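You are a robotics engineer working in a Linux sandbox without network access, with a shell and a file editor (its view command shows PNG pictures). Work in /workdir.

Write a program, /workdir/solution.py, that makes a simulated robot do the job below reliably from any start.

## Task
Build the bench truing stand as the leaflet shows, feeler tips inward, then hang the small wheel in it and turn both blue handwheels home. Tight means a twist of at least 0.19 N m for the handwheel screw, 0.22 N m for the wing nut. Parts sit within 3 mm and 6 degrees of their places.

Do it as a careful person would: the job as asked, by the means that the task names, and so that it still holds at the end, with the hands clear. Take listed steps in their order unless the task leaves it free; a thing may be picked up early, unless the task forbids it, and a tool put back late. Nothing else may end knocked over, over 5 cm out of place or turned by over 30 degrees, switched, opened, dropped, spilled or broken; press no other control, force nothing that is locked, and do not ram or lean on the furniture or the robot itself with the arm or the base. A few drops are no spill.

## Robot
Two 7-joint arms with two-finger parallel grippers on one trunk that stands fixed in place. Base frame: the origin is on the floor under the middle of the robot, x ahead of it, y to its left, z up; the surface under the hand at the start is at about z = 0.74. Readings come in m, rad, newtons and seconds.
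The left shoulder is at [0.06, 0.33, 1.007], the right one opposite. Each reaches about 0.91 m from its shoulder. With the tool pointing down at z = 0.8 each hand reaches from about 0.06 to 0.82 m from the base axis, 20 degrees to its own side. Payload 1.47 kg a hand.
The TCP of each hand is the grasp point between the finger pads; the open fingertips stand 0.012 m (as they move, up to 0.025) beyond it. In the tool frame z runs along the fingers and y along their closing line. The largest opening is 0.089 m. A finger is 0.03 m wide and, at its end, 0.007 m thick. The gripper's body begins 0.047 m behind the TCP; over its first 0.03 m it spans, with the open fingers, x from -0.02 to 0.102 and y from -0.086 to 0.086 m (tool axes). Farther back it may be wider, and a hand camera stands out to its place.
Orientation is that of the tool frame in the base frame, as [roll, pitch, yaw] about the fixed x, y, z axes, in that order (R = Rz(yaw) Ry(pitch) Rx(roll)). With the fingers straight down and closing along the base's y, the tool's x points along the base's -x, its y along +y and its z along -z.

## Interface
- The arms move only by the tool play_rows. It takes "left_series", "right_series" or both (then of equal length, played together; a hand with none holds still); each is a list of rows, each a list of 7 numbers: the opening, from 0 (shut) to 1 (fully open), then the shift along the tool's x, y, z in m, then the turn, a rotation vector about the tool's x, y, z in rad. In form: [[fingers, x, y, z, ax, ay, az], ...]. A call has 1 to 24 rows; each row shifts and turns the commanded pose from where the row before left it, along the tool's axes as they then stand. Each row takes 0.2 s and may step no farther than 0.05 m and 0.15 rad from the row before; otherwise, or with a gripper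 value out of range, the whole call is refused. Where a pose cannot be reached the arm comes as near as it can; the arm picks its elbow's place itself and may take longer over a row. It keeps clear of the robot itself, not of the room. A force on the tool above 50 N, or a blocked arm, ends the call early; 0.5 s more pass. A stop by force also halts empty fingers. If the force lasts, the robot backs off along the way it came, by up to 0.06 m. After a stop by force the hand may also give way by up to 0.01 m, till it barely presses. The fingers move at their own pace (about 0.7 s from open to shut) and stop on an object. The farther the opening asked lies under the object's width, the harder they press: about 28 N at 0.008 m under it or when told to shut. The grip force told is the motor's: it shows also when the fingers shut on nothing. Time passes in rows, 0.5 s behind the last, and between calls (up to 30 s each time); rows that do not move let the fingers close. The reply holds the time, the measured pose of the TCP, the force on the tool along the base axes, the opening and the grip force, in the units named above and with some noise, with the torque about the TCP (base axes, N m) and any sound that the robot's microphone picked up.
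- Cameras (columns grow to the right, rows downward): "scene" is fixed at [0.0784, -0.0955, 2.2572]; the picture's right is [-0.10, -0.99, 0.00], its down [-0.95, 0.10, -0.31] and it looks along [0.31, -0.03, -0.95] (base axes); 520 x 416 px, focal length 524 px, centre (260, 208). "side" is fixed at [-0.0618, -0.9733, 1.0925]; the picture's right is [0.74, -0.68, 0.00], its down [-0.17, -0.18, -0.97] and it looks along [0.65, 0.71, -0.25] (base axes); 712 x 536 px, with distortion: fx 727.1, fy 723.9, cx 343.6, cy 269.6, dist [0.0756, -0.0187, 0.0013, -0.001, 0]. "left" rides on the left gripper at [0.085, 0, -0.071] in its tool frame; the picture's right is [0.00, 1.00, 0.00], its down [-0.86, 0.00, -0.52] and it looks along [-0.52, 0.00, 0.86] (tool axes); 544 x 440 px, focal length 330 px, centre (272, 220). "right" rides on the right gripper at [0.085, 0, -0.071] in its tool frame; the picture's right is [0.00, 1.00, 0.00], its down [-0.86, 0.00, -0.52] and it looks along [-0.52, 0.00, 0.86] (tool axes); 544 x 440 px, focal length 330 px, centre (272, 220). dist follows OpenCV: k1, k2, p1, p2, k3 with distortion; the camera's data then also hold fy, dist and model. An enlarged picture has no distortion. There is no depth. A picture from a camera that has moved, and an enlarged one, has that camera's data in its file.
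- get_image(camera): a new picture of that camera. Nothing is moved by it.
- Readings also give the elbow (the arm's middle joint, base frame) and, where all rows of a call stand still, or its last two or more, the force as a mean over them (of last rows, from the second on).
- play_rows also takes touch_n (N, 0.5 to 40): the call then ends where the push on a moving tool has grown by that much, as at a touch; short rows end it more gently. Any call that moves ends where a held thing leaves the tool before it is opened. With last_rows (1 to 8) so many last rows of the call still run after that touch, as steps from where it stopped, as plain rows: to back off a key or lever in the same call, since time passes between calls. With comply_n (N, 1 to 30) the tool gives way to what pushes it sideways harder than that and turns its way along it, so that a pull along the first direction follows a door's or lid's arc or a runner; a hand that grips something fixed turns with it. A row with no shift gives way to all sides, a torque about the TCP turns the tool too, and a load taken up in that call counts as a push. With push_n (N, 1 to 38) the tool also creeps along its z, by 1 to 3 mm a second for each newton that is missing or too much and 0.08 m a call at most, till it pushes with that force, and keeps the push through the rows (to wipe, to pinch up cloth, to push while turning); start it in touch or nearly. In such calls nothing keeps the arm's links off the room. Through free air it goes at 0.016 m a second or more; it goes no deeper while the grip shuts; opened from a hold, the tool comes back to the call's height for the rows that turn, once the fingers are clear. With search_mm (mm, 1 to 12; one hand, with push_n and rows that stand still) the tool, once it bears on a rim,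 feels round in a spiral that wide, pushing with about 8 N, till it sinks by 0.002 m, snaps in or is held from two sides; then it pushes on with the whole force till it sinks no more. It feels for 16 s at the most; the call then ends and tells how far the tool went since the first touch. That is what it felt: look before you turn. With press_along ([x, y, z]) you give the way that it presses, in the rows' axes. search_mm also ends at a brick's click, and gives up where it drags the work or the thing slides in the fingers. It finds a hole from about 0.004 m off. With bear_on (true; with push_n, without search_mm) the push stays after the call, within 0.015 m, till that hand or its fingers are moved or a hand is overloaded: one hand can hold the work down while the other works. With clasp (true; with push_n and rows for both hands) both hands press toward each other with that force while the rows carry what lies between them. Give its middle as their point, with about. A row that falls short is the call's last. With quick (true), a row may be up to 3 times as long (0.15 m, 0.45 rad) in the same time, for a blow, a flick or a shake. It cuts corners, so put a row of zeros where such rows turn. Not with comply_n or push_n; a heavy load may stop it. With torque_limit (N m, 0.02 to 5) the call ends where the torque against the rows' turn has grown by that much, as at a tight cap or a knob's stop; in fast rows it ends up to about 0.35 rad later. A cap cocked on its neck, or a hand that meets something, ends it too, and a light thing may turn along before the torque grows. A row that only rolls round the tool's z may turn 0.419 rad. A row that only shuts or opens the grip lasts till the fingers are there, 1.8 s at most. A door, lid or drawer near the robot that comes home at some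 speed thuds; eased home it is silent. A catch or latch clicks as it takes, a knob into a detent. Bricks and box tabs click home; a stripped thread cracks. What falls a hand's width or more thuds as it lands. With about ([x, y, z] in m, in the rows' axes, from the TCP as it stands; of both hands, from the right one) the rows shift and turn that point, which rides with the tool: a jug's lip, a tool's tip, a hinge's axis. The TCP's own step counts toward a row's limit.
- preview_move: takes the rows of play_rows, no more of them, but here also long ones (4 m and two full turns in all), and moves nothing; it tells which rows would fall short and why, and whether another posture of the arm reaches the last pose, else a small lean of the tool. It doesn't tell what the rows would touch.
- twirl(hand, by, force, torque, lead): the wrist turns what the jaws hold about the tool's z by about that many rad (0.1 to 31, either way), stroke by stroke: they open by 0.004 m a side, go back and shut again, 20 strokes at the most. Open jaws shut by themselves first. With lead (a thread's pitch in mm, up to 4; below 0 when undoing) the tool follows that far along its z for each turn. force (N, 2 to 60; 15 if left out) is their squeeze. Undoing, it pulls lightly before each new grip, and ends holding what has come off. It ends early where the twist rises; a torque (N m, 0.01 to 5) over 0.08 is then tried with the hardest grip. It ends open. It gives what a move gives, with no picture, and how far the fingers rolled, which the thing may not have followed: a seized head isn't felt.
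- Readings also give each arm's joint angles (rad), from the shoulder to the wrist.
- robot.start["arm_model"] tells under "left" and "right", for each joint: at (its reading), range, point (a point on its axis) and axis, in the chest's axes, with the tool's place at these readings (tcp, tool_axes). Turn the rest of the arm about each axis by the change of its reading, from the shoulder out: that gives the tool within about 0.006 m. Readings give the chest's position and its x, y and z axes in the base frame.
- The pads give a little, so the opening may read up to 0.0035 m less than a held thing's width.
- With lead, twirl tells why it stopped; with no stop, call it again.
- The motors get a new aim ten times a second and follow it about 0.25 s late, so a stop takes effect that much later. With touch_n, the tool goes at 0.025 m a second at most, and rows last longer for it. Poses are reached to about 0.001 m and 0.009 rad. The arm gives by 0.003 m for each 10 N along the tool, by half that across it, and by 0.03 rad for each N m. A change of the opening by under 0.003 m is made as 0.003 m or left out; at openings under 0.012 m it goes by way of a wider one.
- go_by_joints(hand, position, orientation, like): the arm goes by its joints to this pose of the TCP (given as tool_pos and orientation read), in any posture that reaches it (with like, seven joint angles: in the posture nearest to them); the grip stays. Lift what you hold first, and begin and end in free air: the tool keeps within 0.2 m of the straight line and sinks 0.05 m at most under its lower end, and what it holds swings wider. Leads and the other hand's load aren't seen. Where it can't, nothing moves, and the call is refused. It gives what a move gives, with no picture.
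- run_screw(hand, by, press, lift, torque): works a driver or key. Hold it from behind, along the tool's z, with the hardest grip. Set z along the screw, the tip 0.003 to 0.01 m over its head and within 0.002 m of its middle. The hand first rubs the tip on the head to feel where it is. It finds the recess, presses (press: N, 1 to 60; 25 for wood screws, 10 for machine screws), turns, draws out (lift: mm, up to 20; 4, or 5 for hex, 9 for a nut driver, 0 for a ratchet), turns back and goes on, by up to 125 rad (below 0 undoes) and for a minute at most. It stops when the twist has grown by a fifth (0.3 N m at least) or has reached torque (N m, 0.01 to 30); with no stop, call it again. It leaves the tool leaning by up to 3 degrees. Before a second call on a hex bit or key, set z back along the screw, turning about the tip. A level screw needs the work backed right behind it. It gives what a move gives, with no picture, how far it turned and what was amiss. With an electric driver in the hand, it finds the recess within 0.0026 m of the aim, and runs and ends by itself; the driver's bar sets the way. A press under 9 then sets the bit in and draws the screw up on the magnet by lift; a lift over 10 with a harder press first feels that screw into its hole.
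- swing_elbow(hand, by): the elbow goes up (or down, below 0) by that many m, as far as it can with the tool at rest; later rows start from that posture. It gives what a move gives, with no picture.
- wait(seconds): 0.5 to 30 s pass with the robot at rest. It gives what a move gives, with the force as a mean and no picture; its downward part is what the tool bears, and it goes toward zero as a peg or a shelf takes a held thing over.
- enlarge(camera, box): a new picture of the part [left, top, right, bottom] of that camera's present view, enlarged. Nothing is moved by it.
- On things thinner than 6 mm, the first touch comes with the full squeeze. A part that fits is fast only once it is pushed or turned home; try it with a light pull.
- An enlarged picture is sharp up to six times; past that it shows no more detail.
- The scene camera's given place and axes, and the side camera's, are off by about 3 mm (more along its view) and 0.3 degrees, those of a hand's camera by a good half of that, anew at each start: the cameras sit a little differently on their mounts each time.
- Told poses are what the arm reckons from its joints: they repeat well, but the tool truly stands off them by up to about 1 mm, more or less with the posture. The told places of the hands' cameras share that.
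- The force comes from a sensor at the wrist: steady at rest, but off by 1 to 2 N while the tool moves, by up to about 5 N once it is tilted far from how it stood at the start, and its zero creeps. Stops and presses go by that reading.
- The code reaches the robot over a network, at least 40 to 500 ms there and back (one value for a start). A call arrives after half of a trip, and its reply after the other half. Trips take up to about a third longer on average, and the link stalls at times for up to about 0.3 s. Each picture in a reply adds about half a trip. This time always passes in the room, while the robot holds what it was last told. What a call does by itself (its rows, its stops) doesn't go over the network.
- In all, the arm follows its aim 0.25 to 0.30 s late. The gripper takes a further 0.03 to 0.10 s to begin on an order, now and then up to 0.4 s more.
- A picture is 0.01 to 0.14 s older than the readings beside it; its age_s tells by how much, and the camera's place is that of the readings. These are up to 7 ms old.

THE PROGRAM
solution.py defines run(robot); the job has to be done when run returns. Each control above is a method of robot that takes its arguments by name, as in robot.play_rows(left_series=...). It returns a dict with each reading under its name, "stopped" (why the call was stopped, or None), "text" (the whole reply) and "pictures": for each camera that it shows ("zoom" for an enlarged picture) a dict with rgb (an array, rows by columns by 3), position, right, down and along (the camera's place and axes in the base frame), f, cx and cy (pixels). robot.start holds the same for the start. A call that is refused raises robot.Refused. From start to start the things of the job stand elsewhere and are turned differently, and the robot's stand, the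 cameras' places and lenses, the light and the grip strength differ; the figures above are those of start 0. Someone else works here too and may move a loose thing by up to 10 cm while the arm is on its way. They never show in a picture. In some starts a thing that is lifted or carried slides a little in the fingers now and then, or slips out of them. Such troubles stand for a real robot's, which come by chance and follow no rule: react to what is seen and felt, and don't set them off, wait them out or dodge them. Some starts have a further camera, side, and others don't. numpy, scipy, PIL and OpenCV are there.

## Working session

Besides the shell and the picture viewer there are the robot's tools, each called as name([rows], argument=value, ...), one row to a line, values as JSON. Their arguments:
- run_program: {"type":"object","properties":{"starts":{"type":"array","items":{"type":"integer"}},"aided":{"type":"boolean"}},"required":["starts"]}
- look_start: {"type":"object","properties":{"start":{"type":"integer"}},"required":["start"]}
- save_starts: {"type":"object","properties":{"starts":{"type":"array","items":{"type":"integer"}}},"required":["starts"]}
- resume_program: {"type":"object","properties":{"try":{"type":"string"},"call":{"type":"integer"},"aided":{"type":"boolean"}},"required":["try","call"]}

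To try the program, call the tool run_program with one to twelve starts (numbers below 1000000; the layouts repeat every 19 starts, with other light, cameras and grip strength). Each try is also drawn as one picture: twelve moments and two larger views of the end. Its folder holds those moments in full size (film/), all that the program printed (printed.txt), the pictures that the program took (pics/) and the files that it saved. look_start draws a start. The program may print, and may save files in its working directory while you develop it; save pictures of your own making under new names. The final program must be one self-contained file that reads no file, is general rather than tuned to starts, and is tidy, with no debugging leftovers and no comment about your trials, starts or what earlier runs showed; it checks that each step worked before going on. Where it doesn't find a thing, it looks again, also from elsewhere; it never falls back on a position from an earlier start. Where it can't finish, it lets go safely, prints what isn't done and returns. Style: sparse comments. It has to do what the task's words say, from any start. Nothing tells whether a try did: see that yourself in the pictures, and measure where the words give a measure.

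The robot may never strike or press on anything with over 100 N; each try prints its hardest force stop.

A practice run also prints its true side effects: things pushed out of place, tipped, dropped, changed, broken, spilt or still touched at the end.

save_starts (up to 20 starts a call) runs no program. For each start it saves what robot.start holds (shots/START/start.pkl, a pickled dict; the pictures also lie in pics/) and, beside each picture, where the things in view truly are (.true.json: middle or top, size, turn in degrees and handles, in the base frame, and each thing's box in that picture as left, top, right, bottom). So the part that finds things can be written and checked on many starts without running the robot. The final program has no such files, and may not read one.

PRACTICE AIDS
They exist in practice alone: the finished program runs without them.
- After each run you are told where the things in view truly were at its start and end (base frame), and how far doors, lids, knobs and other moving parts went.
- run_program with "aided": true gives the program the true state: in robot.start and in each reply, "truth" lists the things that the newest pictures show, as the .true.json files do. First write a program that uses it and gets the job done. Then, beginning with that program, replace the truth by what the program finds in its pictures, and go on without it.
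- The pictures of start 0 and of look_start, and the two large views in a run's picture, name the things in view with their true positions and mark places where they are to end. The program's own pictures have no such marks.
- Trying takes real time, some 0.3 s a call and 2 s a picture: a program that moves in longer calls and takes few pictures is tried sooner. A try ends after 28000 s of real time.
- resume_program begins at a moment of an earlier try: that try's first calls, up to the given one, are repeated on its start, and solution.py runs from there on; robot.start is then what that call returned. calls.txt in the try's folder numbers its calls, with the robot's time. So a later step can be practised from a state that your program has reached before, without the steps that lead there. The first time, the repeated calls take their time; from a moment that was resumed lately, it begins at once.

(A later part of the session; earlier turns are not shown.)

```bash
cd /workdir; ls; wc -l src/*; cat build.py; cat dev/conf.json; cat src/i_job.py
```

```text
__pycache__
build.py
dev
lg
mm
mont.py
motion.py
pics
runs
shots
show_truth.py
solution.py
src
start0
   113 src/a_head.py
   151 src/b_shape.py
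    32 src/c_hand.py
   219 src/c_parts.py
   164 src/d_vision.py
   194 src/d_wfit.py
    77 src/e_chain.py
   266 src/f_arm.py
   192 src/g_bench.py
   162 src/h_plan.py
   602 src/i_job.py
  2172 total
import sys,glob
parts=[open(f).read().strip('\n') for f in sorted(glob.glob('/workdir/src/[a-z]_*.py'))]
for extra in sys.argv[1:]: parts.append(open(extra).read().strip('\n').replace("json.load(open('/workdir/dev/conf.json'))",repr(__import__('json').load(open('/workdir/dev/conf.json')))))
open('/workdir/solution.py','w').write('\n\n\n'.join(parts)+'\n')
{"state":"035_start39/state_held12_296.pkl","script":"x10.py"}
# ---------------------------------------------------------------- looking round

UNSEEN = np.array([block(150, 1200, -1200, 1200, 0, 970), block(560, 1200, -1200, 1200, 0, 1020),
                   block(720, 1200, -1200, 1200, 0, 2000)])
ROUNDS = [[((400, -500), (400, -480)), ((470, 30), (490, 0)), ((520, 270), (580, 290)), ((410, 420), (410, 390)),
           ((540, -200), (600, -240)), ((420, -270), (400, -290)), ((560, -450), (620, -460))],
          [((480, -580), (520, -480)), ((450, -100), (480, -260)), ((560, -320), (700, -330)),
           ((450, 160), (480, 330)), ((520, 520), (580, 440))]]


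class Scouting:
    """Moves the arms about the bench and finds things with their cameras."""

    def __init__(self, robot):
        readings = dict(robot.start)
        self.arms = [Arm(robot, side, readings) for side in ('left', 'right')]
        self.bench = Bench()
        self.sides = deque([(10, 110), (10, -110), (-170, 0), (-50, 0)])

    def other(self, arm):
        return self.arms[arm is self.arms[0]]

    def obstacles(self, arm):
        return np.concatenate([self.bench.hull(*(a.held for a in self.arms)), self.other(arm).hull])

    def park(self, arm):
        if not arm.parked:
            arm.travel(arm.berth, self.obstacles(arm))
            arm.parked = True

    def go(self, arm, goal, gap=None):
        self.park(self.other(arm))
        arm.parked = False
        arm.travel(goal, self.obstacles(arm), gap)

    def overview(self, stations):
        """Pictures of the bench from high above, each with the arm that took it."""
        pictures = []
        for eye, target in stations:
            arm, eye = self.arms[eye[1] < 0], np.r_[eye, 1200.0]
            arm = self.other(arm) if arm.held else arm
            goal = aimed(eye, (*target, TABLE), eye - arm.chain.shoulder)
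            try:
                if self.bench.all(BASE) and self.bench.all(LEAFLET):
                    self.go(arm, goal, WIDEST)
                else:
                    arm.travel(goal, np.concatenate([UNSEEN, self.other(arm).hull]), WIDEST)
            except Trouble:
                continue
            pictures.append((arm, arm.picture()))
        return pictures

    def seat_cameras(self, views):
        mounts = adjust(self.bench.things, views, {arm.side: MOUNT for arm in self.arms})
        for arm in self.arms:
            arm.mount = mounts[arm.side]

    def take_stock(self):
        bench, pictures = self.bench, [(arm, arm.lens) for arm in self.arms]
        for stations in ROUNDS:
            pictures += self.overview(stations)
            for arm in self.arms:
                arm.white, arm.mount = white_of([p for a, p in pictures if a is arm]), MOUNT
            views = [arm.view(p) for arm, p in pictures]
            self.seat_cameras(views)
            bench.find_large(views)
            views = [arm.view(p) for arm, p in pictures]
            self.seat_cameras(views)
            bench.find_rest(views)
            bench.find_back(views)
            missing = [kind.name for kind, count in KIT.items() if len(bench.all(kind)) < count]
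            note('stock', missing, bench.back, [(t.kind.name[:3], *t.middle.round().astype(int).tolist()) for t in bench.things])
            if not missing:
                return
        if not bench.all(BASE):
            raise Trouble('the base is nowhere to be seen')

    def spy(self, point, radius):
        """Views of the surroundings of a point, from one side after another."""
        point = np.r_[point[:2], TABLE + 10]
        self.sides.rotate()
        for aside in self.sides:
            for rise, arm in itertools.product((0, 90, 180), sorted(self.arms, key=lambda a: norm(a.chain.shoulder - point))):
                eye = point + (*aside, min(270 + 1.6 * radius, 450) + rise)
                goal = aimed(eye, point, eye - arm.chain.shoulder)[None]
                if not arm.held and np.isfinite(arm.chain.solve(goal)[1][0]) and arm.clearance(goal, WIDEST, self.bench.hull())[0] > 25:
                    try:
                        self.go(arm, goal[0], WIDEST)
                    except Trouble:
                        continue
                    yield arm.look(point, 125 + radius)
                    break

    def relocate(self, arm, thing):
        """Looks closely at where the thing should be; tells whether it is there."""
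        kind, bench = thing.kind, self.bench
        view = arm.look(thing.middle, kind.shape.radius + 12)

        def fitted(guess):
            return bench.refine(kind, in_phase(kind, guess, [view], bench.shapes(thing)), [view], thing)

        support, T = fitted(thing.pose)
        note('relocate', kind.name, support, (kind.nearest(T, thing.pose) - thing.pose)[:3, 3], np.degrees(apart(kind.nearest(T, thing.pose), thing.pose)[1]),
             show=(view, [(kind.shape, T)]))
        if support < kind.seen + 0.13:
            for U in bench.search(kind, [view], thing, around=thing.middle, span=kind.shape.radius, least=0.25):
                if kind is FEELER and U[2, 2] > 0.9:
                    U = min((U @ spin for spin in spins(4)), key=lambda V: apart(V, thing.pose)[1])
                support, T = max((support, T), fitted(U), key=lambda c: c[0])
            note('searched', support, (T - thing.pose)[:3, 3], show=(view, [(kind.shape, T)]))
        if support > kind.seen:
            thing.pose = T if kind.round else kind.nearest(T, thing.pose)
        return support > kind.seen

    def review(self, stations):
        """Looks over the bench again, and searches for whatever is no longer where it was."""
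        bench, views = self.bench, [arm.view(p) for arm, p in self.overview(stations)]
        for thing in [t for t in bench.things if views and t.seat is None and t.kind in KIT and t.kind is not LEAFLET]:
            kind = thing.kind
            if thing in [arm.held for arm in self.arms] or thing.known and kind.shape.radius < 38:
                continue
            support, T = bench.refine(kind, thing.pose, views, thing) if thing.known else (0.0, None)
            found = bench.search(kind, views, thing, least=max(support + 0.08, kind.seen))
            found += [T] * bool(support > kind.seen and not kind.alike(T, thing.pose, 3, 0.03))
            note('review', kind.name, support, [apply(T, kind.shape.middle).round() for T in found])
            if found:
                bench.place(thing, found[0])

    def seek(self, thing):
        """Finds a thing that is not where it was thought to be."""
        kind, bench, last, views = thing.kind, self.bench, thing.middle, []
        thing.known = False
        for view in self.spy(last, kind.shape.radius):
            views.append(view)
            found = (kind is not WASHER and bench.search(kind, views, thing)
                     or bench.search(kind, views[-1:], thing, around=last, span=130))
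            note('seek', kind.name, last.round(), [(apply(T, kind.shape.middle).round(), T[2, :3]) for T in found], show=(view, [(kind.shape, T) for T in found]))
            if found:
                return bench.place(thing, found[0])
        for stations in ROUNDS:
            self.review(stations)
            if thing.known:
                return None
        raise Trouble(f'the {kind.name} is nowhere to be seen')


# ---------------------------------------------------------------- handling

STAND_SEEN = 0.25


class Handling(Scouting):
    """Takes things and sets them down."""

    def pick(self, thing, take):
        """Takes the thing and lifts it; False if it turns out to lie otherwise than planned for."""
        arm, grip, kind = take.arm, take.grip, thing.kind
        before, rolled = kind.plain(thing.pose), kind.rolled(thing.pose)
        self.go(arm, take.hover, grip.width + grip.slack)
        thing.known = self.relocate(arm, thing)
        after = kind.nearest(kind.plain(thing.pose), before)
        tool, fixed = after @ inv(before) @ take.tool, self.bench.hull(thing)
        as_planned = kind.alike(after, before, 8, 0.2) and not (grip.cornered and kind.rolled(thing.pose) > rolled)
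        if not thing.known or not as_planned or arm.clearance(tool[None], arm.opening, fixed)[0] < 0:
            return False
        arm.move(moved(tool, (grip.depth + 6) * take.back), 15)
        arm.settle(arm.aim, 0.6)
        low = 0 < bottom(tool @ hand_hull(grip.width)) - apply(thing.pose, kind.shape.corners)[:, 2].min() < 1.8
        if arm.touch(tool, 4) and apart(arm.pose, tool)[0] > 2:
            note('blocked', (arm.pose - tool)[:3, 3])
            thing.missed.append((grip.width, grip.depth))
            arm.move(take.hover, 15)
            return False
        arm.settle(tool)
        if low and kind is not BAR:
            arm.touch(moved(tool, -6 * Z), 2, 0.8)
            note('floor', (arm.pose - tool)[:3, 3], arm.force)
        arm.set_gap(max(grip.width - 10, 0))
        note('gripped', kind.name, arm.gap, (arm.pose - tool)[:3, 3], arm.force)
        held = -min(4, 0.7 * grip.width) < arm.gap - grip.width < 2.5
        if held and kind is FEELER and not self.see_tip(arm, thing):
            thing.pose, held = thing.pose @ turn(Z, PI), False
        thing.missed = [] if held else thing.missed + [(grip.width, grip.depth)]
        if not held:
            arm.set_gap(grip.width + grip.slack)
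            arm.move(take.hover, 15)
            return False
        arm.take(thing)
        arm.grip[1, 3] = inv(grip.pose)[1, 3]
        arm.move(moved(arm.aim, kind.lift * Z), 10)
        return True

    def see_tip(self, arm, thing):
        """Tells by its red face whether the gripped feeler's tip points as thought."""
        view = arm.look(apply(thing.pose, 50 * Z), 30)
        side = np.sign(apply(inv(thing.pose), view.eye)[0])
        red = share_of('red', view, apply(thing.pose, [(side * 4.8, y, 61) for y in (-1, 0, 1)]))
        note('tip', side, red, show=(view, [(FEELER.shape, thing.pose)]))
        return (red > 0.5) != (side > 0)

    def see_held(self, arm, view):
        """Sees how the held thing sits in the fingers; it may have slid or swung."""
        thing, kind = arm.held, arm.held.kind
        others, pads = self.bench.shapes(thing), view.tool @ shift(z=tip(arm.gap) - 6)
        reaches, T = (3, 2, 1.2, 0.8, 0.5, 0.4), in_phase(kind, view.tool @ arm.grip, [view], others)
        firm = fit_kind(kind, [T], [view], (1.5, 0.5, 0.2, 0.006, 0.006, 0.015), others, reaches, pads)
        radius = kind.shape.radius
        slips = scatter((4, 0, 4), np.clip(45 / radius, 0.3, 0.7) * np.array((0.4, 1, 0.15)))
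        slips[:, :3, 3] -= dice.uniform(0, min(radius, SLIDE), (len(slips), 1)) * pads[2, :3] * (1, 0, 1)
        guesses = [moved(T, -d * Z) for d in np.arange(0, min(radius, SLIDE) + 1, 4.4)]
        guesses += shortlist([(kind.shape, np.eye(4))], T, pads @ slips @ inv(pads) @ T, view, others,
                             np.clip(radius / 60, 0.5, 1.5), 10)
        slid = fit_kind(kind, guesses, [view], (2, 0.5, 2, 0.03, 0.05, 0.03), others, reaches, pads)
        T, support = slid if slid[1] > firm[1] + 0.1 else firm
        change = inv(pads) @ kind.nearest(T, view.tool @ arm.grip) @ inv(view.tool @ arm.grip) @ pads
        note('held', firm[1], slid[1], change[:3, 3], np.degrees(rotvec(change)))
        thing.pose = kind.nearest(T, view.tool @ arm.grip)
        arm.grip = inv(view.tool) @ thing.pose
        return support

    def see_stand(self, view, point):
        """Fits the base and what is mounted on it to a close view; gives how well they fit."""
        bench, mounted = self.bench, [t for t in self.bench.things if t.seat is not None]
        parts = [(BASE.shape, np.eye(4)), *POST_SHAPES, *((t.kind.shape, t.seat) for t in mounted)]
        B = level(*bench.base.pose[:2, 3], TABLE, yaw_of(bench.base.pose[:3, 0]))
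        others = bench.shapes(bench.base, *mounted)

        def fitted(T, reaches):
            return fit(parts, level(*T[:2, 3], TABLE, yaw_of(T[:3, 0])), [view], (2, 2, 0.7, 0.001, 0.001, 0.004),
                       others, reaches, pose(point))

        shoved = pose(point) @ scatter((20, 20, 0), (0, 0, 0.08)) @ pose(-point) @ B
        tries = [fitted(T, (3, 2, 1.2, 0.8)) for T in (B, *shortlist(parts, B, shoved, view, others, 1.0, 6))]
        T = max(tries, key=lambda c: c[1] - 0.07 * ramp(norm(apply(c[0] @ inv(B), point) - point), 1, 8))[0]
        T, support = fitted(T, (1.5, 1.2, 0.8, 0.6, 0.5, 0.4))
        note('stand', support, apply(T @ inv(B), point) - point, np.degrees(rotvec(T @ inv(B)))[2])
        if support > STAND_SEEN:
            bench.move_stand(T)
        return support

    def release(self, stance):
        arm = stance.arm
        if arm.held:
            arm.held.pose, arm.held = arm.pose @ arm.grip, None
        arm.set_gap(stance.grip.width + stance.grip.slack)
        arm.play(arm.line(moved(arm.aim, HOVER * stance.back), 12))

    def set_down(self, thing, put, place):
        arm, kind = put.arm, thing.kind
        self.go(arm, moved(put.tool, kind.lift * Z))
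        view = arm.look(apply(arm.pose @ arm.grip, kind.shape.middle), kind.shape.radius + 25)
        self.see_held(arm, view)
        wanted = put.tool @ inv(put.grip.pose)
        wanted = kind.nearest(wanted, put.tool @ arm.grip)

        def posed(share):
            tool = turned(put.tool, share * rotvec(wanted @ inv(put.tool @ arm.grip)), put.tool[:3, 3])
            T = tool @ arm.grip
            drop = apply(wanted, kind.shape.corners)[:, 2].min() - apply(T, kind.shape.corners)[:, 2].min()
            return moved(tool, np.r_[(apply(wanted, kind.centre) - apply(T, kind.centre))[:2], drop])

        tools = np.array([posed(share) for share in (1, 0.7, 0.4, 0)])
        free = arm.clearance(tools, arm.gap + put.grip.slack, self.bench.hull(thing))
        tool = tools[np.argmax(np.minimum(free, -0.5))]
        if kind.stored and kind.alike(place, thing.home, 3, 0.1):
            arm.settle(moved(tool, kind.lift * Z))
            if arm.touch(moved(tool, 4 * Z), 2.5, 3):
                arm.feel(-Z, 4, 4)
        else:
            arm.move(moved(tool, (SLIDE + 4) * Z), 12)
            arm.touch(moved(tool, 5 * Z), 3, 4)
        met = arm.touch(moved(arm.aim, ((tool - arm.aim)[2, 3] - 2.5) * Z), 2.5, 1.2)
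< truncated lines 305-346 >
...  for thing in bench.loose(kind):
            if not thing.known:
                self.seek(thing)
        for thing in sorted(bench.loose(kind), key=lambda t: norm(t.middle - goal) - 500 * (apart(t.pose, t.home)[0] > 15)):
            ends = self.ends(site, thing)
            carry = plan(self.arms, bench, thing, np.array([o.cost[0] for o in ends]))
            if carry:
                return thing, ends, carry
        for thing in bench.loose(kind):
            thing.known = False
        raise Trouble(f'no hand can bring the {kind.name} to its place')

    def fetch(self, site):
        """Takes a thing in a grip that suits the site; gives the stance for mounting it."""
        for _ in range(10):
            thing, ends, (take, put, place) = self.choose(site)
            note('plan', thing.kind.name, take.arm.side, thing.kind.grips.index(take.grip), put is None)
            if self.pick(thing, take):
                if put is None:
                    return ends[self.arms.index(take.arm)].stance(0, thing.kind.grips.index(take.grip))
                self.set_down(thing, put, place)
        raise Trouble(f'the {site.kind.name} cannot be taken')

    def line_up(self, site, arm, seat, height):
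        """Brings the held thing before its site by sight; gives the tool's pose with the thing at its seat."""
        bench = self.bench
        for spare in (SLIDE * site.axis[2], 0, 0, 0, 0):
            before = bench.base.pose @ seat @ inv(arm.grip)
            axis = bench.base.pose[:3, :3] @ site.axis
            self.go(arm, moved(before, (height + 6.5 + spare) * axis))
            point = apply(arm.pose @ arm.grip, site.focus)
            view = arm.look(point, site.span)
            self.see_held(arm, view)
            if self.see_stand(view, point) < STAND_SEEN:
                self.review(ROUNDS[0][1:5])
            tool = bench.base.pose @ seat @ inv(arm.grip)
            note('aim', (tool - before)[:3, 3], show=(view, bench.shapes()))
            if arm.clearance(tool[None], arm.gap + 4, bench.hull(arm.held))[0] < -1.5:
                break
            if not spare and not arm.parked and np.all(np.less(apart(before, tool), (5, 0.06))):
                arm.move(moved(tool, height * axis), 10)
                arm.settle(moved(tool, height * axis), 0.3)
                return tool
        raise Trouble(f'the {site.kind.name} cannot be lined up with its place')

    def insert(self, site, arm, seat):
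        """Lines the held thing up and slides it in as far as it goes."""
        def left():
            return np.dot((arm.pose - tool)[:3, 3], axis)

        def push():
            arm.touch(moved(arm.aim, -(left() + site.beyond) * axis), 3, 1.5)

        for _ in range(3):
            tool = self.line_up(site, arm, seat, site.entry + 2.5)
            axis = self.bench.base.pose[:3, :3] @ site.axis
            push()
            note('in', left(), (arm.pose - tool)[:3, 3], arm.force)
            if left() > site.entry - 4 and site.kind is SCREW:
                arm.probe(-axis)
                push()
                note('probed', left(), (arm.pose - tool)[:3, 3], arm.force)
            elif left() > site.entry - 4:
                arm.feel(-axis, 5, 4)
                note('felt', left(), (arm.pose - tool)[:3, 3], arm.force)
            if 2.5 < left() < site.entry - 4:
                arm.wiggle(-axis, (tool @ arm.grip)[:3, 3], 0.04)
                push()
                note('wiggled', left(), (arm.pose - tool)[:3, 3], arm.force)
            if left() < 4.5:
                return
            arm.move(moved(arm.aim, (site.entry + 6 - left()) * axis), 5)
        raise Trouble(f'the {site.kind.name} does not go in')

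    def start_nut(self, site, arm, seat):
        """Sets the held nut on its stud and gives it a first half turn; gives the tool's pose at the stud's top."""
        for attempt in range(5):
            tool = self.line_up(site, arm, seat, 3.5)
            arm.touch(moved(tool, -5 * Z), 2.5, 1.0)
            if attempt and (tool - arm.pose)[2, 3] < 1.2:
                arm.feel(-Z, 4)
            arm.roll(PI, 0.2, push_n=4, torque_limit=0.15)
            note('started', (arm.pose - tool)[:3, 3], arm.force, arm.twist)
            if (tool - arm.pose)[2, 3] > 1.0 and arm.twist < 0.1 and arm.holds_back(Z):
                return tool
            arm.roll(-(rotvec(inv(tool) @ arm.aim)[2] + 1) % (2 * PI) - 2 * PI + 1)
            arm.move(moved(arm.aim, 9 * Z), 2)
        raise Trouble('the wing nut does not take the thread')

    def regrip(self, arm, start, stroke):
        """Lets go, rolls back to the start of the stroke and takes hold again; gives the idle twist."""
        grip, clear = arm.held.kind.grips[0], arm.held.kind.thread.clear
        gap, high = grip.width + grip.slack, start @ shift(z=-clear)
        arm.play([arm.aim, *([arm.aim @ shift(z=-clear / 2), arm.aim @ shift(z=-clear)] if clear else [])], gap)
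        arm.aim, idle = arm.pose, arm.twist
        path = [high @ turn(Z, a) for a in np.linspace(stroke, 0, int(stroke / 0.41) + 2)]
        path += [high, start @ shift(z=-clear / 2), start, start, start] if clear else [start, start]
        if arm.play(path, [gap] * (len(path) - 1) + [max(grip.width - 14, 0)]) or not -3 < arm.gap - grip.width < 3:
            raise Trouble(f'the {arm.held.kind.name} is not where it was')
        return idle

    def run_home(self, arm, top, stroke, roll, idle=0.0):
        """Turns the held thing, which is on its thread, till it is tight.

        `top` is the tool's pose at the thread's beginning and a stroke's start, `roll` how far it has come from that.
        """
        thread, axis = arm.held.kind.thread, top[:3, 2]
        start, taken, snug = pose(arm.pose[:3, 3], top[:3, :3]), arm.pose, 0
        for _ in range(90):
            if roll > stroke - 0.04:
                chord = (arm.pose - taken)[:3, 3]
                off = (taken - start)[:3, 3] + (chord + np.cross(axis, chord) / np.tan(stroke / 2)) / 2
                start = moved(start, np.clip(off - axis * (off @ axis), -1, 1))
                roll, idle, taken = 0.0, self.regrip(arm, start, stroke), arm.pose
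            left = thread.travel - (start - top)[:3, 3] @ axis
            if snug:
                came, stopped = arm.roll(0.05, 0.03)
            else:
                near = left < 1.5 + thread.lead * stroke / (2 * PI)
                came, stopped = arm.roll(stroke - roll, 0.15 if near else 0.4, thread.lead, torque_limit=0.13)
            roll, start = roll + came, moved(start, thread.lead * came / (2 * PI) * axis)
            note('stroke', roll, left, (inv(start) @ arm.pose)[:3, 3], arm.force @ start[:3, :3], '%.3f' % (arm.twist - idle), arm.gap, bool(stopped))
            if arm.twist - idle > thread.twist:
                if left > 3.5:
                    break
                return
            snug = 3 if stopped or arm.twist - idle > 0.12 else max(snug - 1, 0)
        raise Trouble(f'the {arm.held.kind.name} does not come tight')

    def see_mounted(self, arm, site):
        """Gives the pose in which the site's thing is seen, or None if it is not at its seat."""
        bench, thing, kind, seat = self.bench, site.thing, site.kind, site.thing.seat
        thing.pose, thing.seat, thing.known = bench.base.pose @ seat, None, True
        point = thing.middle if kind.thread else apply(thing.pose, site.focus) + 10 * Z
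        view = arm.look(point, site.span)
        self.see_stand(view, point)
        thing.pose, thing.seat, others = bench.base.pose @ seat, seat, bench.shapes(thing)
        guesses, spread, axes = [thing.pose], (3, 3, 3, 0.03, 0.03, 0.1), None
        if kind.thread:
            spread, axes = (0.7, 0.7, 3, 0.06, 0.06, 0.1), thing.pose @ shift(z=kind.thread.pivot)
            loose = axes @ scatter((0.7, 0.7, 6), (0.12, 0.12, 0)) @ dice.choice(spins(98), 4000) @ inv(axes) @ thing.pose
            guesses += shortlist([(kind.shape, np.eye(4))], thing.pose, loose, view, others, 0.6, 12)
        T, support = fit_kind(kind, guesses, [view], spread, others, (3, 2, 1.3, 0.9, 0.6), axes)
        aside = norm(np.cross(apply(T, kind.shape.middle) - thing.middle, unit(thing.middle - view.eye)))
        shown = coverage(kind.shape, T, [view], [open_part(view, (), kind.shape.colour)]) * bool(kind.thread)
        note('mounted', support, aside, shown, (T - thing.pose)[:3, 3], np.degrees(angle(T[:3, 2], thing.pose[:3, 2])), show=(view, others + [(kind.shape, T)]))
        return T if shown > 0.5 or support > site.seen and aside < site.play else None

    def lose(self, site):
        site.thing.seat, site.thing.known, site.thing = None, False, None
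        raise Trouble(f'the {site.kind.name} is not at its place')

    def tamp(self, stance, tool):
        """Presses a washer that has caught on its stud down with the fingertips."""
        arm = stance.arm
        arm.move(moved(tool, 18 * Z), 10, 13)
        arm.settle(arm.aim)
        arm.touch(moved(tool, -1.5 * Z), 4, 1.5)
        note('tamped', (arm.pose - tool)[:3, 3], arm.force)
        arm.move(moved(tool, 18 * Z), 10)
        self.release(stance)

    def tighten(self, site):
        """Takes hold of a thing that is on its thread or in its bore, and turns it home."""
        thing, kind, bench, grip = site.thing, site.kind, self.bench, site.kind.grips[0]
        spin = min((Spin(arm, kind, bench.base.pose @ site.seat, bench.hull(thing)) for arm in self.arms),
                   key=lambda s: s.least)
        if not np.isfinite(spin.least):
            raise Trouble(f'no hand has room to turn the {kind.name}')
        arm, stance = spin.arm, spin.stance()
        note('spin', arm.side, spin.least, spin.stroke)
        self.go(arm, stance.hover, grip.width + grip.slack)
        T = self.see_mounted(arm, site)
        if T is None:
            self.lose(site)
        top = frame((bench.base.pose @ site.seat @ grip.pose)[:3, 3], stance.tool[:3, 2], stance.tool[:3, 0])
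        sunk = np.clip((T @ grip.pose - top)[:3, 3] @ top[:3, 2], -5, kind.thread.travel)
        roll = rotvec(inv(top) @ T @ grip.pose)[2] % PI * (kind is NUT)
        straight = top @ turn(Z, roll) @ shift(z=sunk)
        sag = np.cross(top[:3, 2], (T @ grip.pose)[:3, 2])
        tool = turned(straight, sag * (kind is SCREW and norm(sag) > 0.04), apply(T, kind.thread.pivot * Z))
        arm.move(tool @ shift(z=-14), 12)
        arm.settle(arm.aim)
        arm.touch(tool, 4)
        arm.settle(tool)
        idle = arm.twist
        arm.set_gap(max(grip.width - 14, 0))
        note('gripped', arm.gap, sunk, roll, (inv(tool) @ arm.pose)[:3, 3], arm.force @ top[:3, :3], arm.twist - idle, arm.joints)
        if not -3 < arm.gap - grip.width < 3:
            raise Trouble(f'the {kind.name} is not between the fingers')
        arm.take(thing)
        arm.settle(straight)
        if sunk < 2:
            roll += arm.roll(min(spin.stroke - roll, PI), 0.2, push_n=4, torque_limit=0.15)[0]
            note('started', roll, (inv(top) @ arm.pose)[:3, 3], arm.force @ top[:3, :3], arm.twist - idle, arm.joints)
        self.run_home(arm, top, spin.stroke, roll, idle)
        self.leave_tight(site, stance)

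    def leave_tight(self, site, stance):
        held = inv(self.bench.base.pose) @ stance.arm.pose @ stance.arm.grip
        self.release(stance)
        site.thing.seat = frame(site.seat[:3, 3] - site.kind.thread.travel * site.axis, site.seat[:3, 2], held[:3, 0])
        self.bench.move_stand(self.bench.base.pose)
        site.done = True

    def mount(self, site):
        stance, bench, kind = self.fetch(site), self.bench, site.kind
        arm, thing = stance.arm, stance.arm.held
        seat = kind.nearest(inv(bench.base.pose) @ stance.tool @ inv(stance.grip.pose),
                            inv(bench.base.pose) @ stance.tool @ arm.grip)
        try:
            if kind is NUT:
                top = self.start_nut(site, arm, seat)
                site.thing, thing.seat = thing, moved(seat, -6 * Z)
                self.run_home(arm, top, PI, PI)
                return self.leave_tight(site, stance)
            self.insert(site, arm, seat)
        except Slipped:
            if site.thing or norm((thing.pose - bench.base.pose @ seat)[:3, 3]) > site.entry + 12:
                raise
        tool = arm.pose
        self.release(stance)
        site.thing, thing.seat = thing, moved(seat, -site.drop * Z)
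        if kind.thread:
            return self.tighten(site)
        T = self.see_mounted(arm, site)
        if T is None and kind is WASHER:
            self.tamp(stance, pose((bench.base.pose @ seat @ inv(arm.grip))[:3, 3], tool[:3, :3]))
            T = self.see_mounted(arm, site)
        if T is None:
            self.lose(site)
        if kind is WASHER:
            sight = unit(T[:3, 3] - (arm.pose @ arm.mount)[:3, 3])
            off = (T - thing.pose)[:3, 3] - sight * (T - thing.pose)[2, 3] / sight[2]
            thing.seat = moved(thing.seat, np.clip(off, -0.8, 0.8) @ bench.base.pose[:3, :3])
        site.done = True

    def recover(self):
        """Empties the hands after a step has gone wrong."""
        for arm in self.arms:
            arm.aim = arm.pose
            if arm.held and arm.held.seat is None:
                self.put_aside(arm)
            elif arm.held or arm.gap < 10:
                arm.held = None
                arm.set_gap(arm.gap + 11)

    def work(self):
        if not self.bench.things:
            self.take_stock()
        for site in self.sites:
            if not site.done:
                checkpoint(self, site)
            for attempt in itertools.count(1):
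                if site.done:
                    break
                try:
                    self.recover()
                    (self.tighten if site.thing else self.mount)(site)
                except Trouble as trouble:
                    note('TROUBLE', trouble)
                    checkpoint(self, 'trouble')
                    if attempt == 6:
                        raise

    def withdraw(self):
        """Ends with empty hands, clear of the work."""
        for arm in sorted(self.arms, key=lambda a: a.parked):
            with suppress(Trouble):
                self.recover()
            with suppress(Trouble):
                if arm.held:
                    arm.touch(moved(arm.aim, (TABLE - arm.aim[2, 3]) * Z), 3, 5)
                    self.release(Stance(arm, Grip(arm.grip, arm.gap, 0, 0, False, 12), arm.aim, Z))
            with suppress(Trouble):
                self.park(arm)


def run(robot):
    job = Job(robot)
    try:
        job.work()
    except Trouble as trouble:
        print(f'Stopped: {trouble}.')
    finally:
        job.withdraw()
    undone = Counter(site.kind.name for site in job.sites if not site.done)
    print('Not done: ' + ', '.join(f'{n} x {name}' for name, n in undone.items()) if undone else
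          'The stand is built, the wheel hangs in it and both handwheels are home.')
```

```bash
cd /workdir; cat src/h_plan.py
```

```text
# ---------------------------------------------------------------- choosing grips

HOVER = 48.0
SLIDE = 22.0  # how far a thing may have slid down between the pads unseen


class Stance:
    """A way to hold a thing somewhere: the tool's pose, and the direction in which the open hand leaves it."""

    def __init__(self, arm, grip, tool, back):
        self.arm, self.grip, self.tool, self.back = arm, grip, tool, back

    @property
    def hover(self):
        return moved(self.tool, HOVER * self.back)


def displaced(tools, d):
    tools = tools.copy()
    tools[:, :3, 3] += d
    return tools


def rate(arm, tools, hulls, fixed, way):
    """The cost of each tool pose, from which the hand also has to go by `way`, and the better way to back off."""
    cost, back = np.full(len(tools), np.inf), -tools[:, :3, 2]
    wrist = tools[:, :3, 3] + 247 * back

    def free(*offsets):
        return np.min([room(displaced(tools[i], d)[:, None] @ hulls[i], fixed, 15.0).min(1) for d in offsets], 0)

    i = np.flatnonzero((wrist[:, 2] > TABLE + 60) & (np.linalg.norm(wrist - arm.chain.shoulder, axis=1) < 780))
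    i = i[free(0) > 0.2]
    Q, strain, points = arm.chain.solve(tools[i])
    strain += 2 * ramp(np.abs(Q[:, 6]), 1.9, 2.8) + np.where(room(link_hull(points), fixed, 15.0).min(1) > 4, 0, np.inf)
    cost[i] = 2 * strain + 1 - back[i, 2]
    i = i[np.isfinite(strain) & (np.abs(Q[:, 6]) < arm.chain.limits[6, 1] - 0.2)]
    cost[np.setdiff1d(np.arange(len(tools)), i)] = np.inf
    along, above = (free(*(3 * Z + s * HOVER * d for s in (0.25, 0.6, 1))) for d in (back[i], Z))
    back[i[above > along + 3]] = Z
    least = np.minimum(np.maximum(along, above), free(3 * Z + way / 2, 3 * Z + way))
    cost[i] += np.where(least > 1, 4 * ramp(least, 12, 1) ** 2 + 3 * ramp(free(3 * Z), 3, 0.5), np.inf)
    for d in HOVER * back[i], way:
        cost[i] += arm.chain.solve(displaced(tools[i], d))[1]
    return cost, back


class Options:
    """For each of some poses of a thing and each grip in `use`, the best stance of one arm and its cost."""

    def __init__(self, arm, kind, poses, fixed, way, use=True, sway=0.0, grips=None):
        self.arm, self.grips = arm, grips or kind.grips
        tilts = sway * np.array((0, -0.7, 0.7, -1, 1) if sway else (0,))
        held = np.array([[turned(g.pose, t * g.pose[:3, 1], kind.centre) @ inv(g.pose) for g in self.grips]
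                         for t in tilts])
        twins = kind.twins[:2] if kind.hangs and abs(poses[0][2, 2]) < 0.5 else kind.twins
        placed = (np.array(poses)[:, None] @ twins)[:, :, None, None] @ held
        low = (placed[..., 2, :3] @ kind.shape.corners.T).min(-1) + placed[..., 2, 3]
        placed[..., 2, 3] += low[:, :, :1] - low
        self.tools = (placed @ np.array([g.pose for g in self.grips])).reshape(len(poses), -1, len(self.grips), 4, 4)
        hulls = np.array([hand_hull(g.width + g.slack) for g in self.grips])
        self.all, self.back = np.full(self.tools.shape[:3], np.inf), np.zeros((*self.tools.shape[:3], 3))
        n, k, g = np.nonzero(np.broadcast_to(use, self.all.shape) & (self.tools[..., 2, 2] < 0.1))
        cost, self.back[n, k, g] = rate(arm, self.tools[n, k, g], hulls[g], fixed, way)
        self.all[n, k, g] = cost + 3 * np.abs(tilts)[k % len(tilts)] + np.array([g.cost / 2 for g in self.grips])[g]

    @property
    def cost(self):
        return self.all.min(1)

    def stance(self, n, g):
        k = self.all[n, :, g].argmin()
        return Stance(self.arm, self.grips[g], self.tools[n, k, g], self.back[n, k, g])


class Spin:
    """The best strokes by which an arm can turn a thing home from the pose T."""

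    def __init__(self, arm, kind, T, fixed):
        self.arm, self.grips, grip = arm, kind.grips, kind.grips[0]
        tools = T @ grip.pose @ np.array(spins(36))
        Q, strain, points = arm.chain.solve(tools)
        free = np.min([arm.clearance(tools @ shift(z=z), grip.width + grip.slack, fixed, points=points)
                       for z in (-15 - SLIDE, -15, 0, kind.thread.travel)], 0)
        best = np.inf, 0, 0
        for steps in kind.thread.strokes:
            swept = (np.arange(36)[:, None] + np.arange(-1, steps + 2)) % 36
            roll, least = np.abs(np.unwrap(Q[swept, 6])).max(1), free[swept].min(1)
            cost = 2 * strain + ramp(roll, 1.8, 3) + 4 * ramp(least, 12, 1) ** 2 + 40 / steps - 2
            cost[(roll > arm.chain.limits[6, 1] - 0.05) | (least < 0.5)] = np.inf
            best = min(best, (cost.min(), cost.argmin(), steps))
        self.tool, self.stroke, self.least = tools[best[1]], best[2] * PI / 18, best[0]
        self.cost = np.array([[self.least if g.mounts else np.inf for g in kind.grips]])

    def stance(self, _=0, g=0):
        return Stance(self.arm, self.grips[g], self.tool, -self.tool[:3, 2])


def rest_places(bench, thing):
    """Poses in which the thing can be set down for another grip."""
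    kind, B, fixed = thing.kind, bench.base.pose, bench.hull(thing)
    places = [thing.home] if kind.stored else []
    if kind is FEELER:
        places += [tray.pose @ level(x, y, 10, k * PI / 2) for tray in bench.all(TRAY) for x, y in CUPS for k in range(4)]
    if kind is WASHER:
        places += [bar.pose @ shift(x, 80, 21.3) for bar in bench.all(BAR) for x in (-35, 35)]
    spots = [(s * u, v, 20) for s in (-1, 1) for u, v in ((70, -68), (145, -68), (105, -20), (148, -12))]
    for spot, rest, yaw in itertools.product(spots, kind.parks, np.arange(12) * PI / 6):
        places.append(B @ level(*spot, yaw) @ rest)
    roomy = room(displaced(np.array(places or [B]), 12 * Z)[:, None] @ kind.hull, fixed).min(1) > 6
    return [T for T, ok in zip(places, roomy) if ok]


def drags(arms, bench, thing):
    """Ways to draw a thing into the open with the fingertips: the stance and the shift, the most promising first."""
    kind, T, fixed = thing.kind, thing.pose, bench.hull(thing)
    plumb = apply(T, kind.centre) + np.outer(np.arange(90, -10, -0.5), Z)
    top = plumb[np.argmax(kind.shape.depth(apply(inv(T), plumb)) < 0.3)]
    hull, low = T @ kind.hull, apply(T, kind.shape.corners)[:, 2].min()
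    wedged, ways = min(room(displaced(hull, 2 * Z), fixed).min(), 0.5) - 0.5, []
    for way in np.c_[np.vstack([circle(25, 12), circle(55, 12)]), np.zeros(24)]:
        if min(room(displaced(hull, s * way + 2 * Z), fixed).min() for s in (0.15, 0.4, 0.7, 1)) > wedged:
            floor = bench.ground(np.r_[(top + way)[:2], low + 2], thing)
            space = displaced(np.array([*hull, pose(top) @ block(-35, 35, -35, 35, 60, 200)]), way + (floor - low) * Z)
            free = room(space, fixed[peaks(fixed) > floor + 2], 30.0).min()
            ways.append((free - 0.15 * max(abs(top[0] + way[0] - 430), 110) + dice.normal(0, 2), way))
    for _, way in sorted(ways, key=lambda c: -c[0]):
        options = min((Options(arm, SPOT, [pose(top)], fixed, way) for arm in arms), key=lambda o: o.cost.min())
        if np.isfinite(options.cost.min()):
            yield options.stance(0, options.cost.argmin()), way


def plan(arms, bench, thing, ends):
    """The next carry toward the cheapest end: how to take the thing, and where to rest it if it cannot go there yet.

    `ends` holds the cost of finishing with each arm and grip.
    """
    kind, fixed, lift = thing.kind, bench.hull(thing), thing.kind.lift * Z
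    takes = [Options(arm, kind, [kind.plain(thing.pose)], fixed, lift) for arm in arms]
    missed = [thing.missed.count((g.width, g.depth)) for g in kind.grips]
    doubt = 3 * np.square(missed) + 5 * kind.rolled(thing.pose) * np.array([g.cornered for g in kind.grips])
    start, onward = np.array([o.cost[0] for o in takes]) + doubt, ends
    best = np.isfinite(start) & (start <= np.sort(start, None)[:12].max())
    plain, places = np.array([g.cost < 0.5 for g in kind.grips]), rest_places(bench, thing)
    for rests in range(2 * bool(places)):
        if (start + onward).min() < 8 + 12 * rests:
            break
        picks = [Options(arm, kind, places, fixed, lift, np.isfinite(c)).cost + c for arm, c in zip(arms, onward)]
        worth = np.min(picks, (0, 2)) + 5
        if not np.isfinite(worth).any():
            break
        useful = [T for T, w in zip(places, worth) if np.isfinite(w)]
        puts = [Options(arm, kind, useful, fixed, lift, b | plain, kind.sway) for arm, b in zip(arms, best)]
        through = np.array([o.cost for o in puts]) + worth[np.isfinite(worth), None]
        onward = np.minimum(ends, through.min(1))
    a, g = np.unravel_index((start + onward).argmin(), start.shape)
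    if not np.isfinite(start[a, g] + onward[a, g]):
        return None
    if onward[a, g] == ends[a, g]:
        return takes[a].stance(0, g), None, None
    n = through[a, :, g].argmin()
    return takes[a].stance(0, g), puts[a].stance(n, g), useful[n]
```

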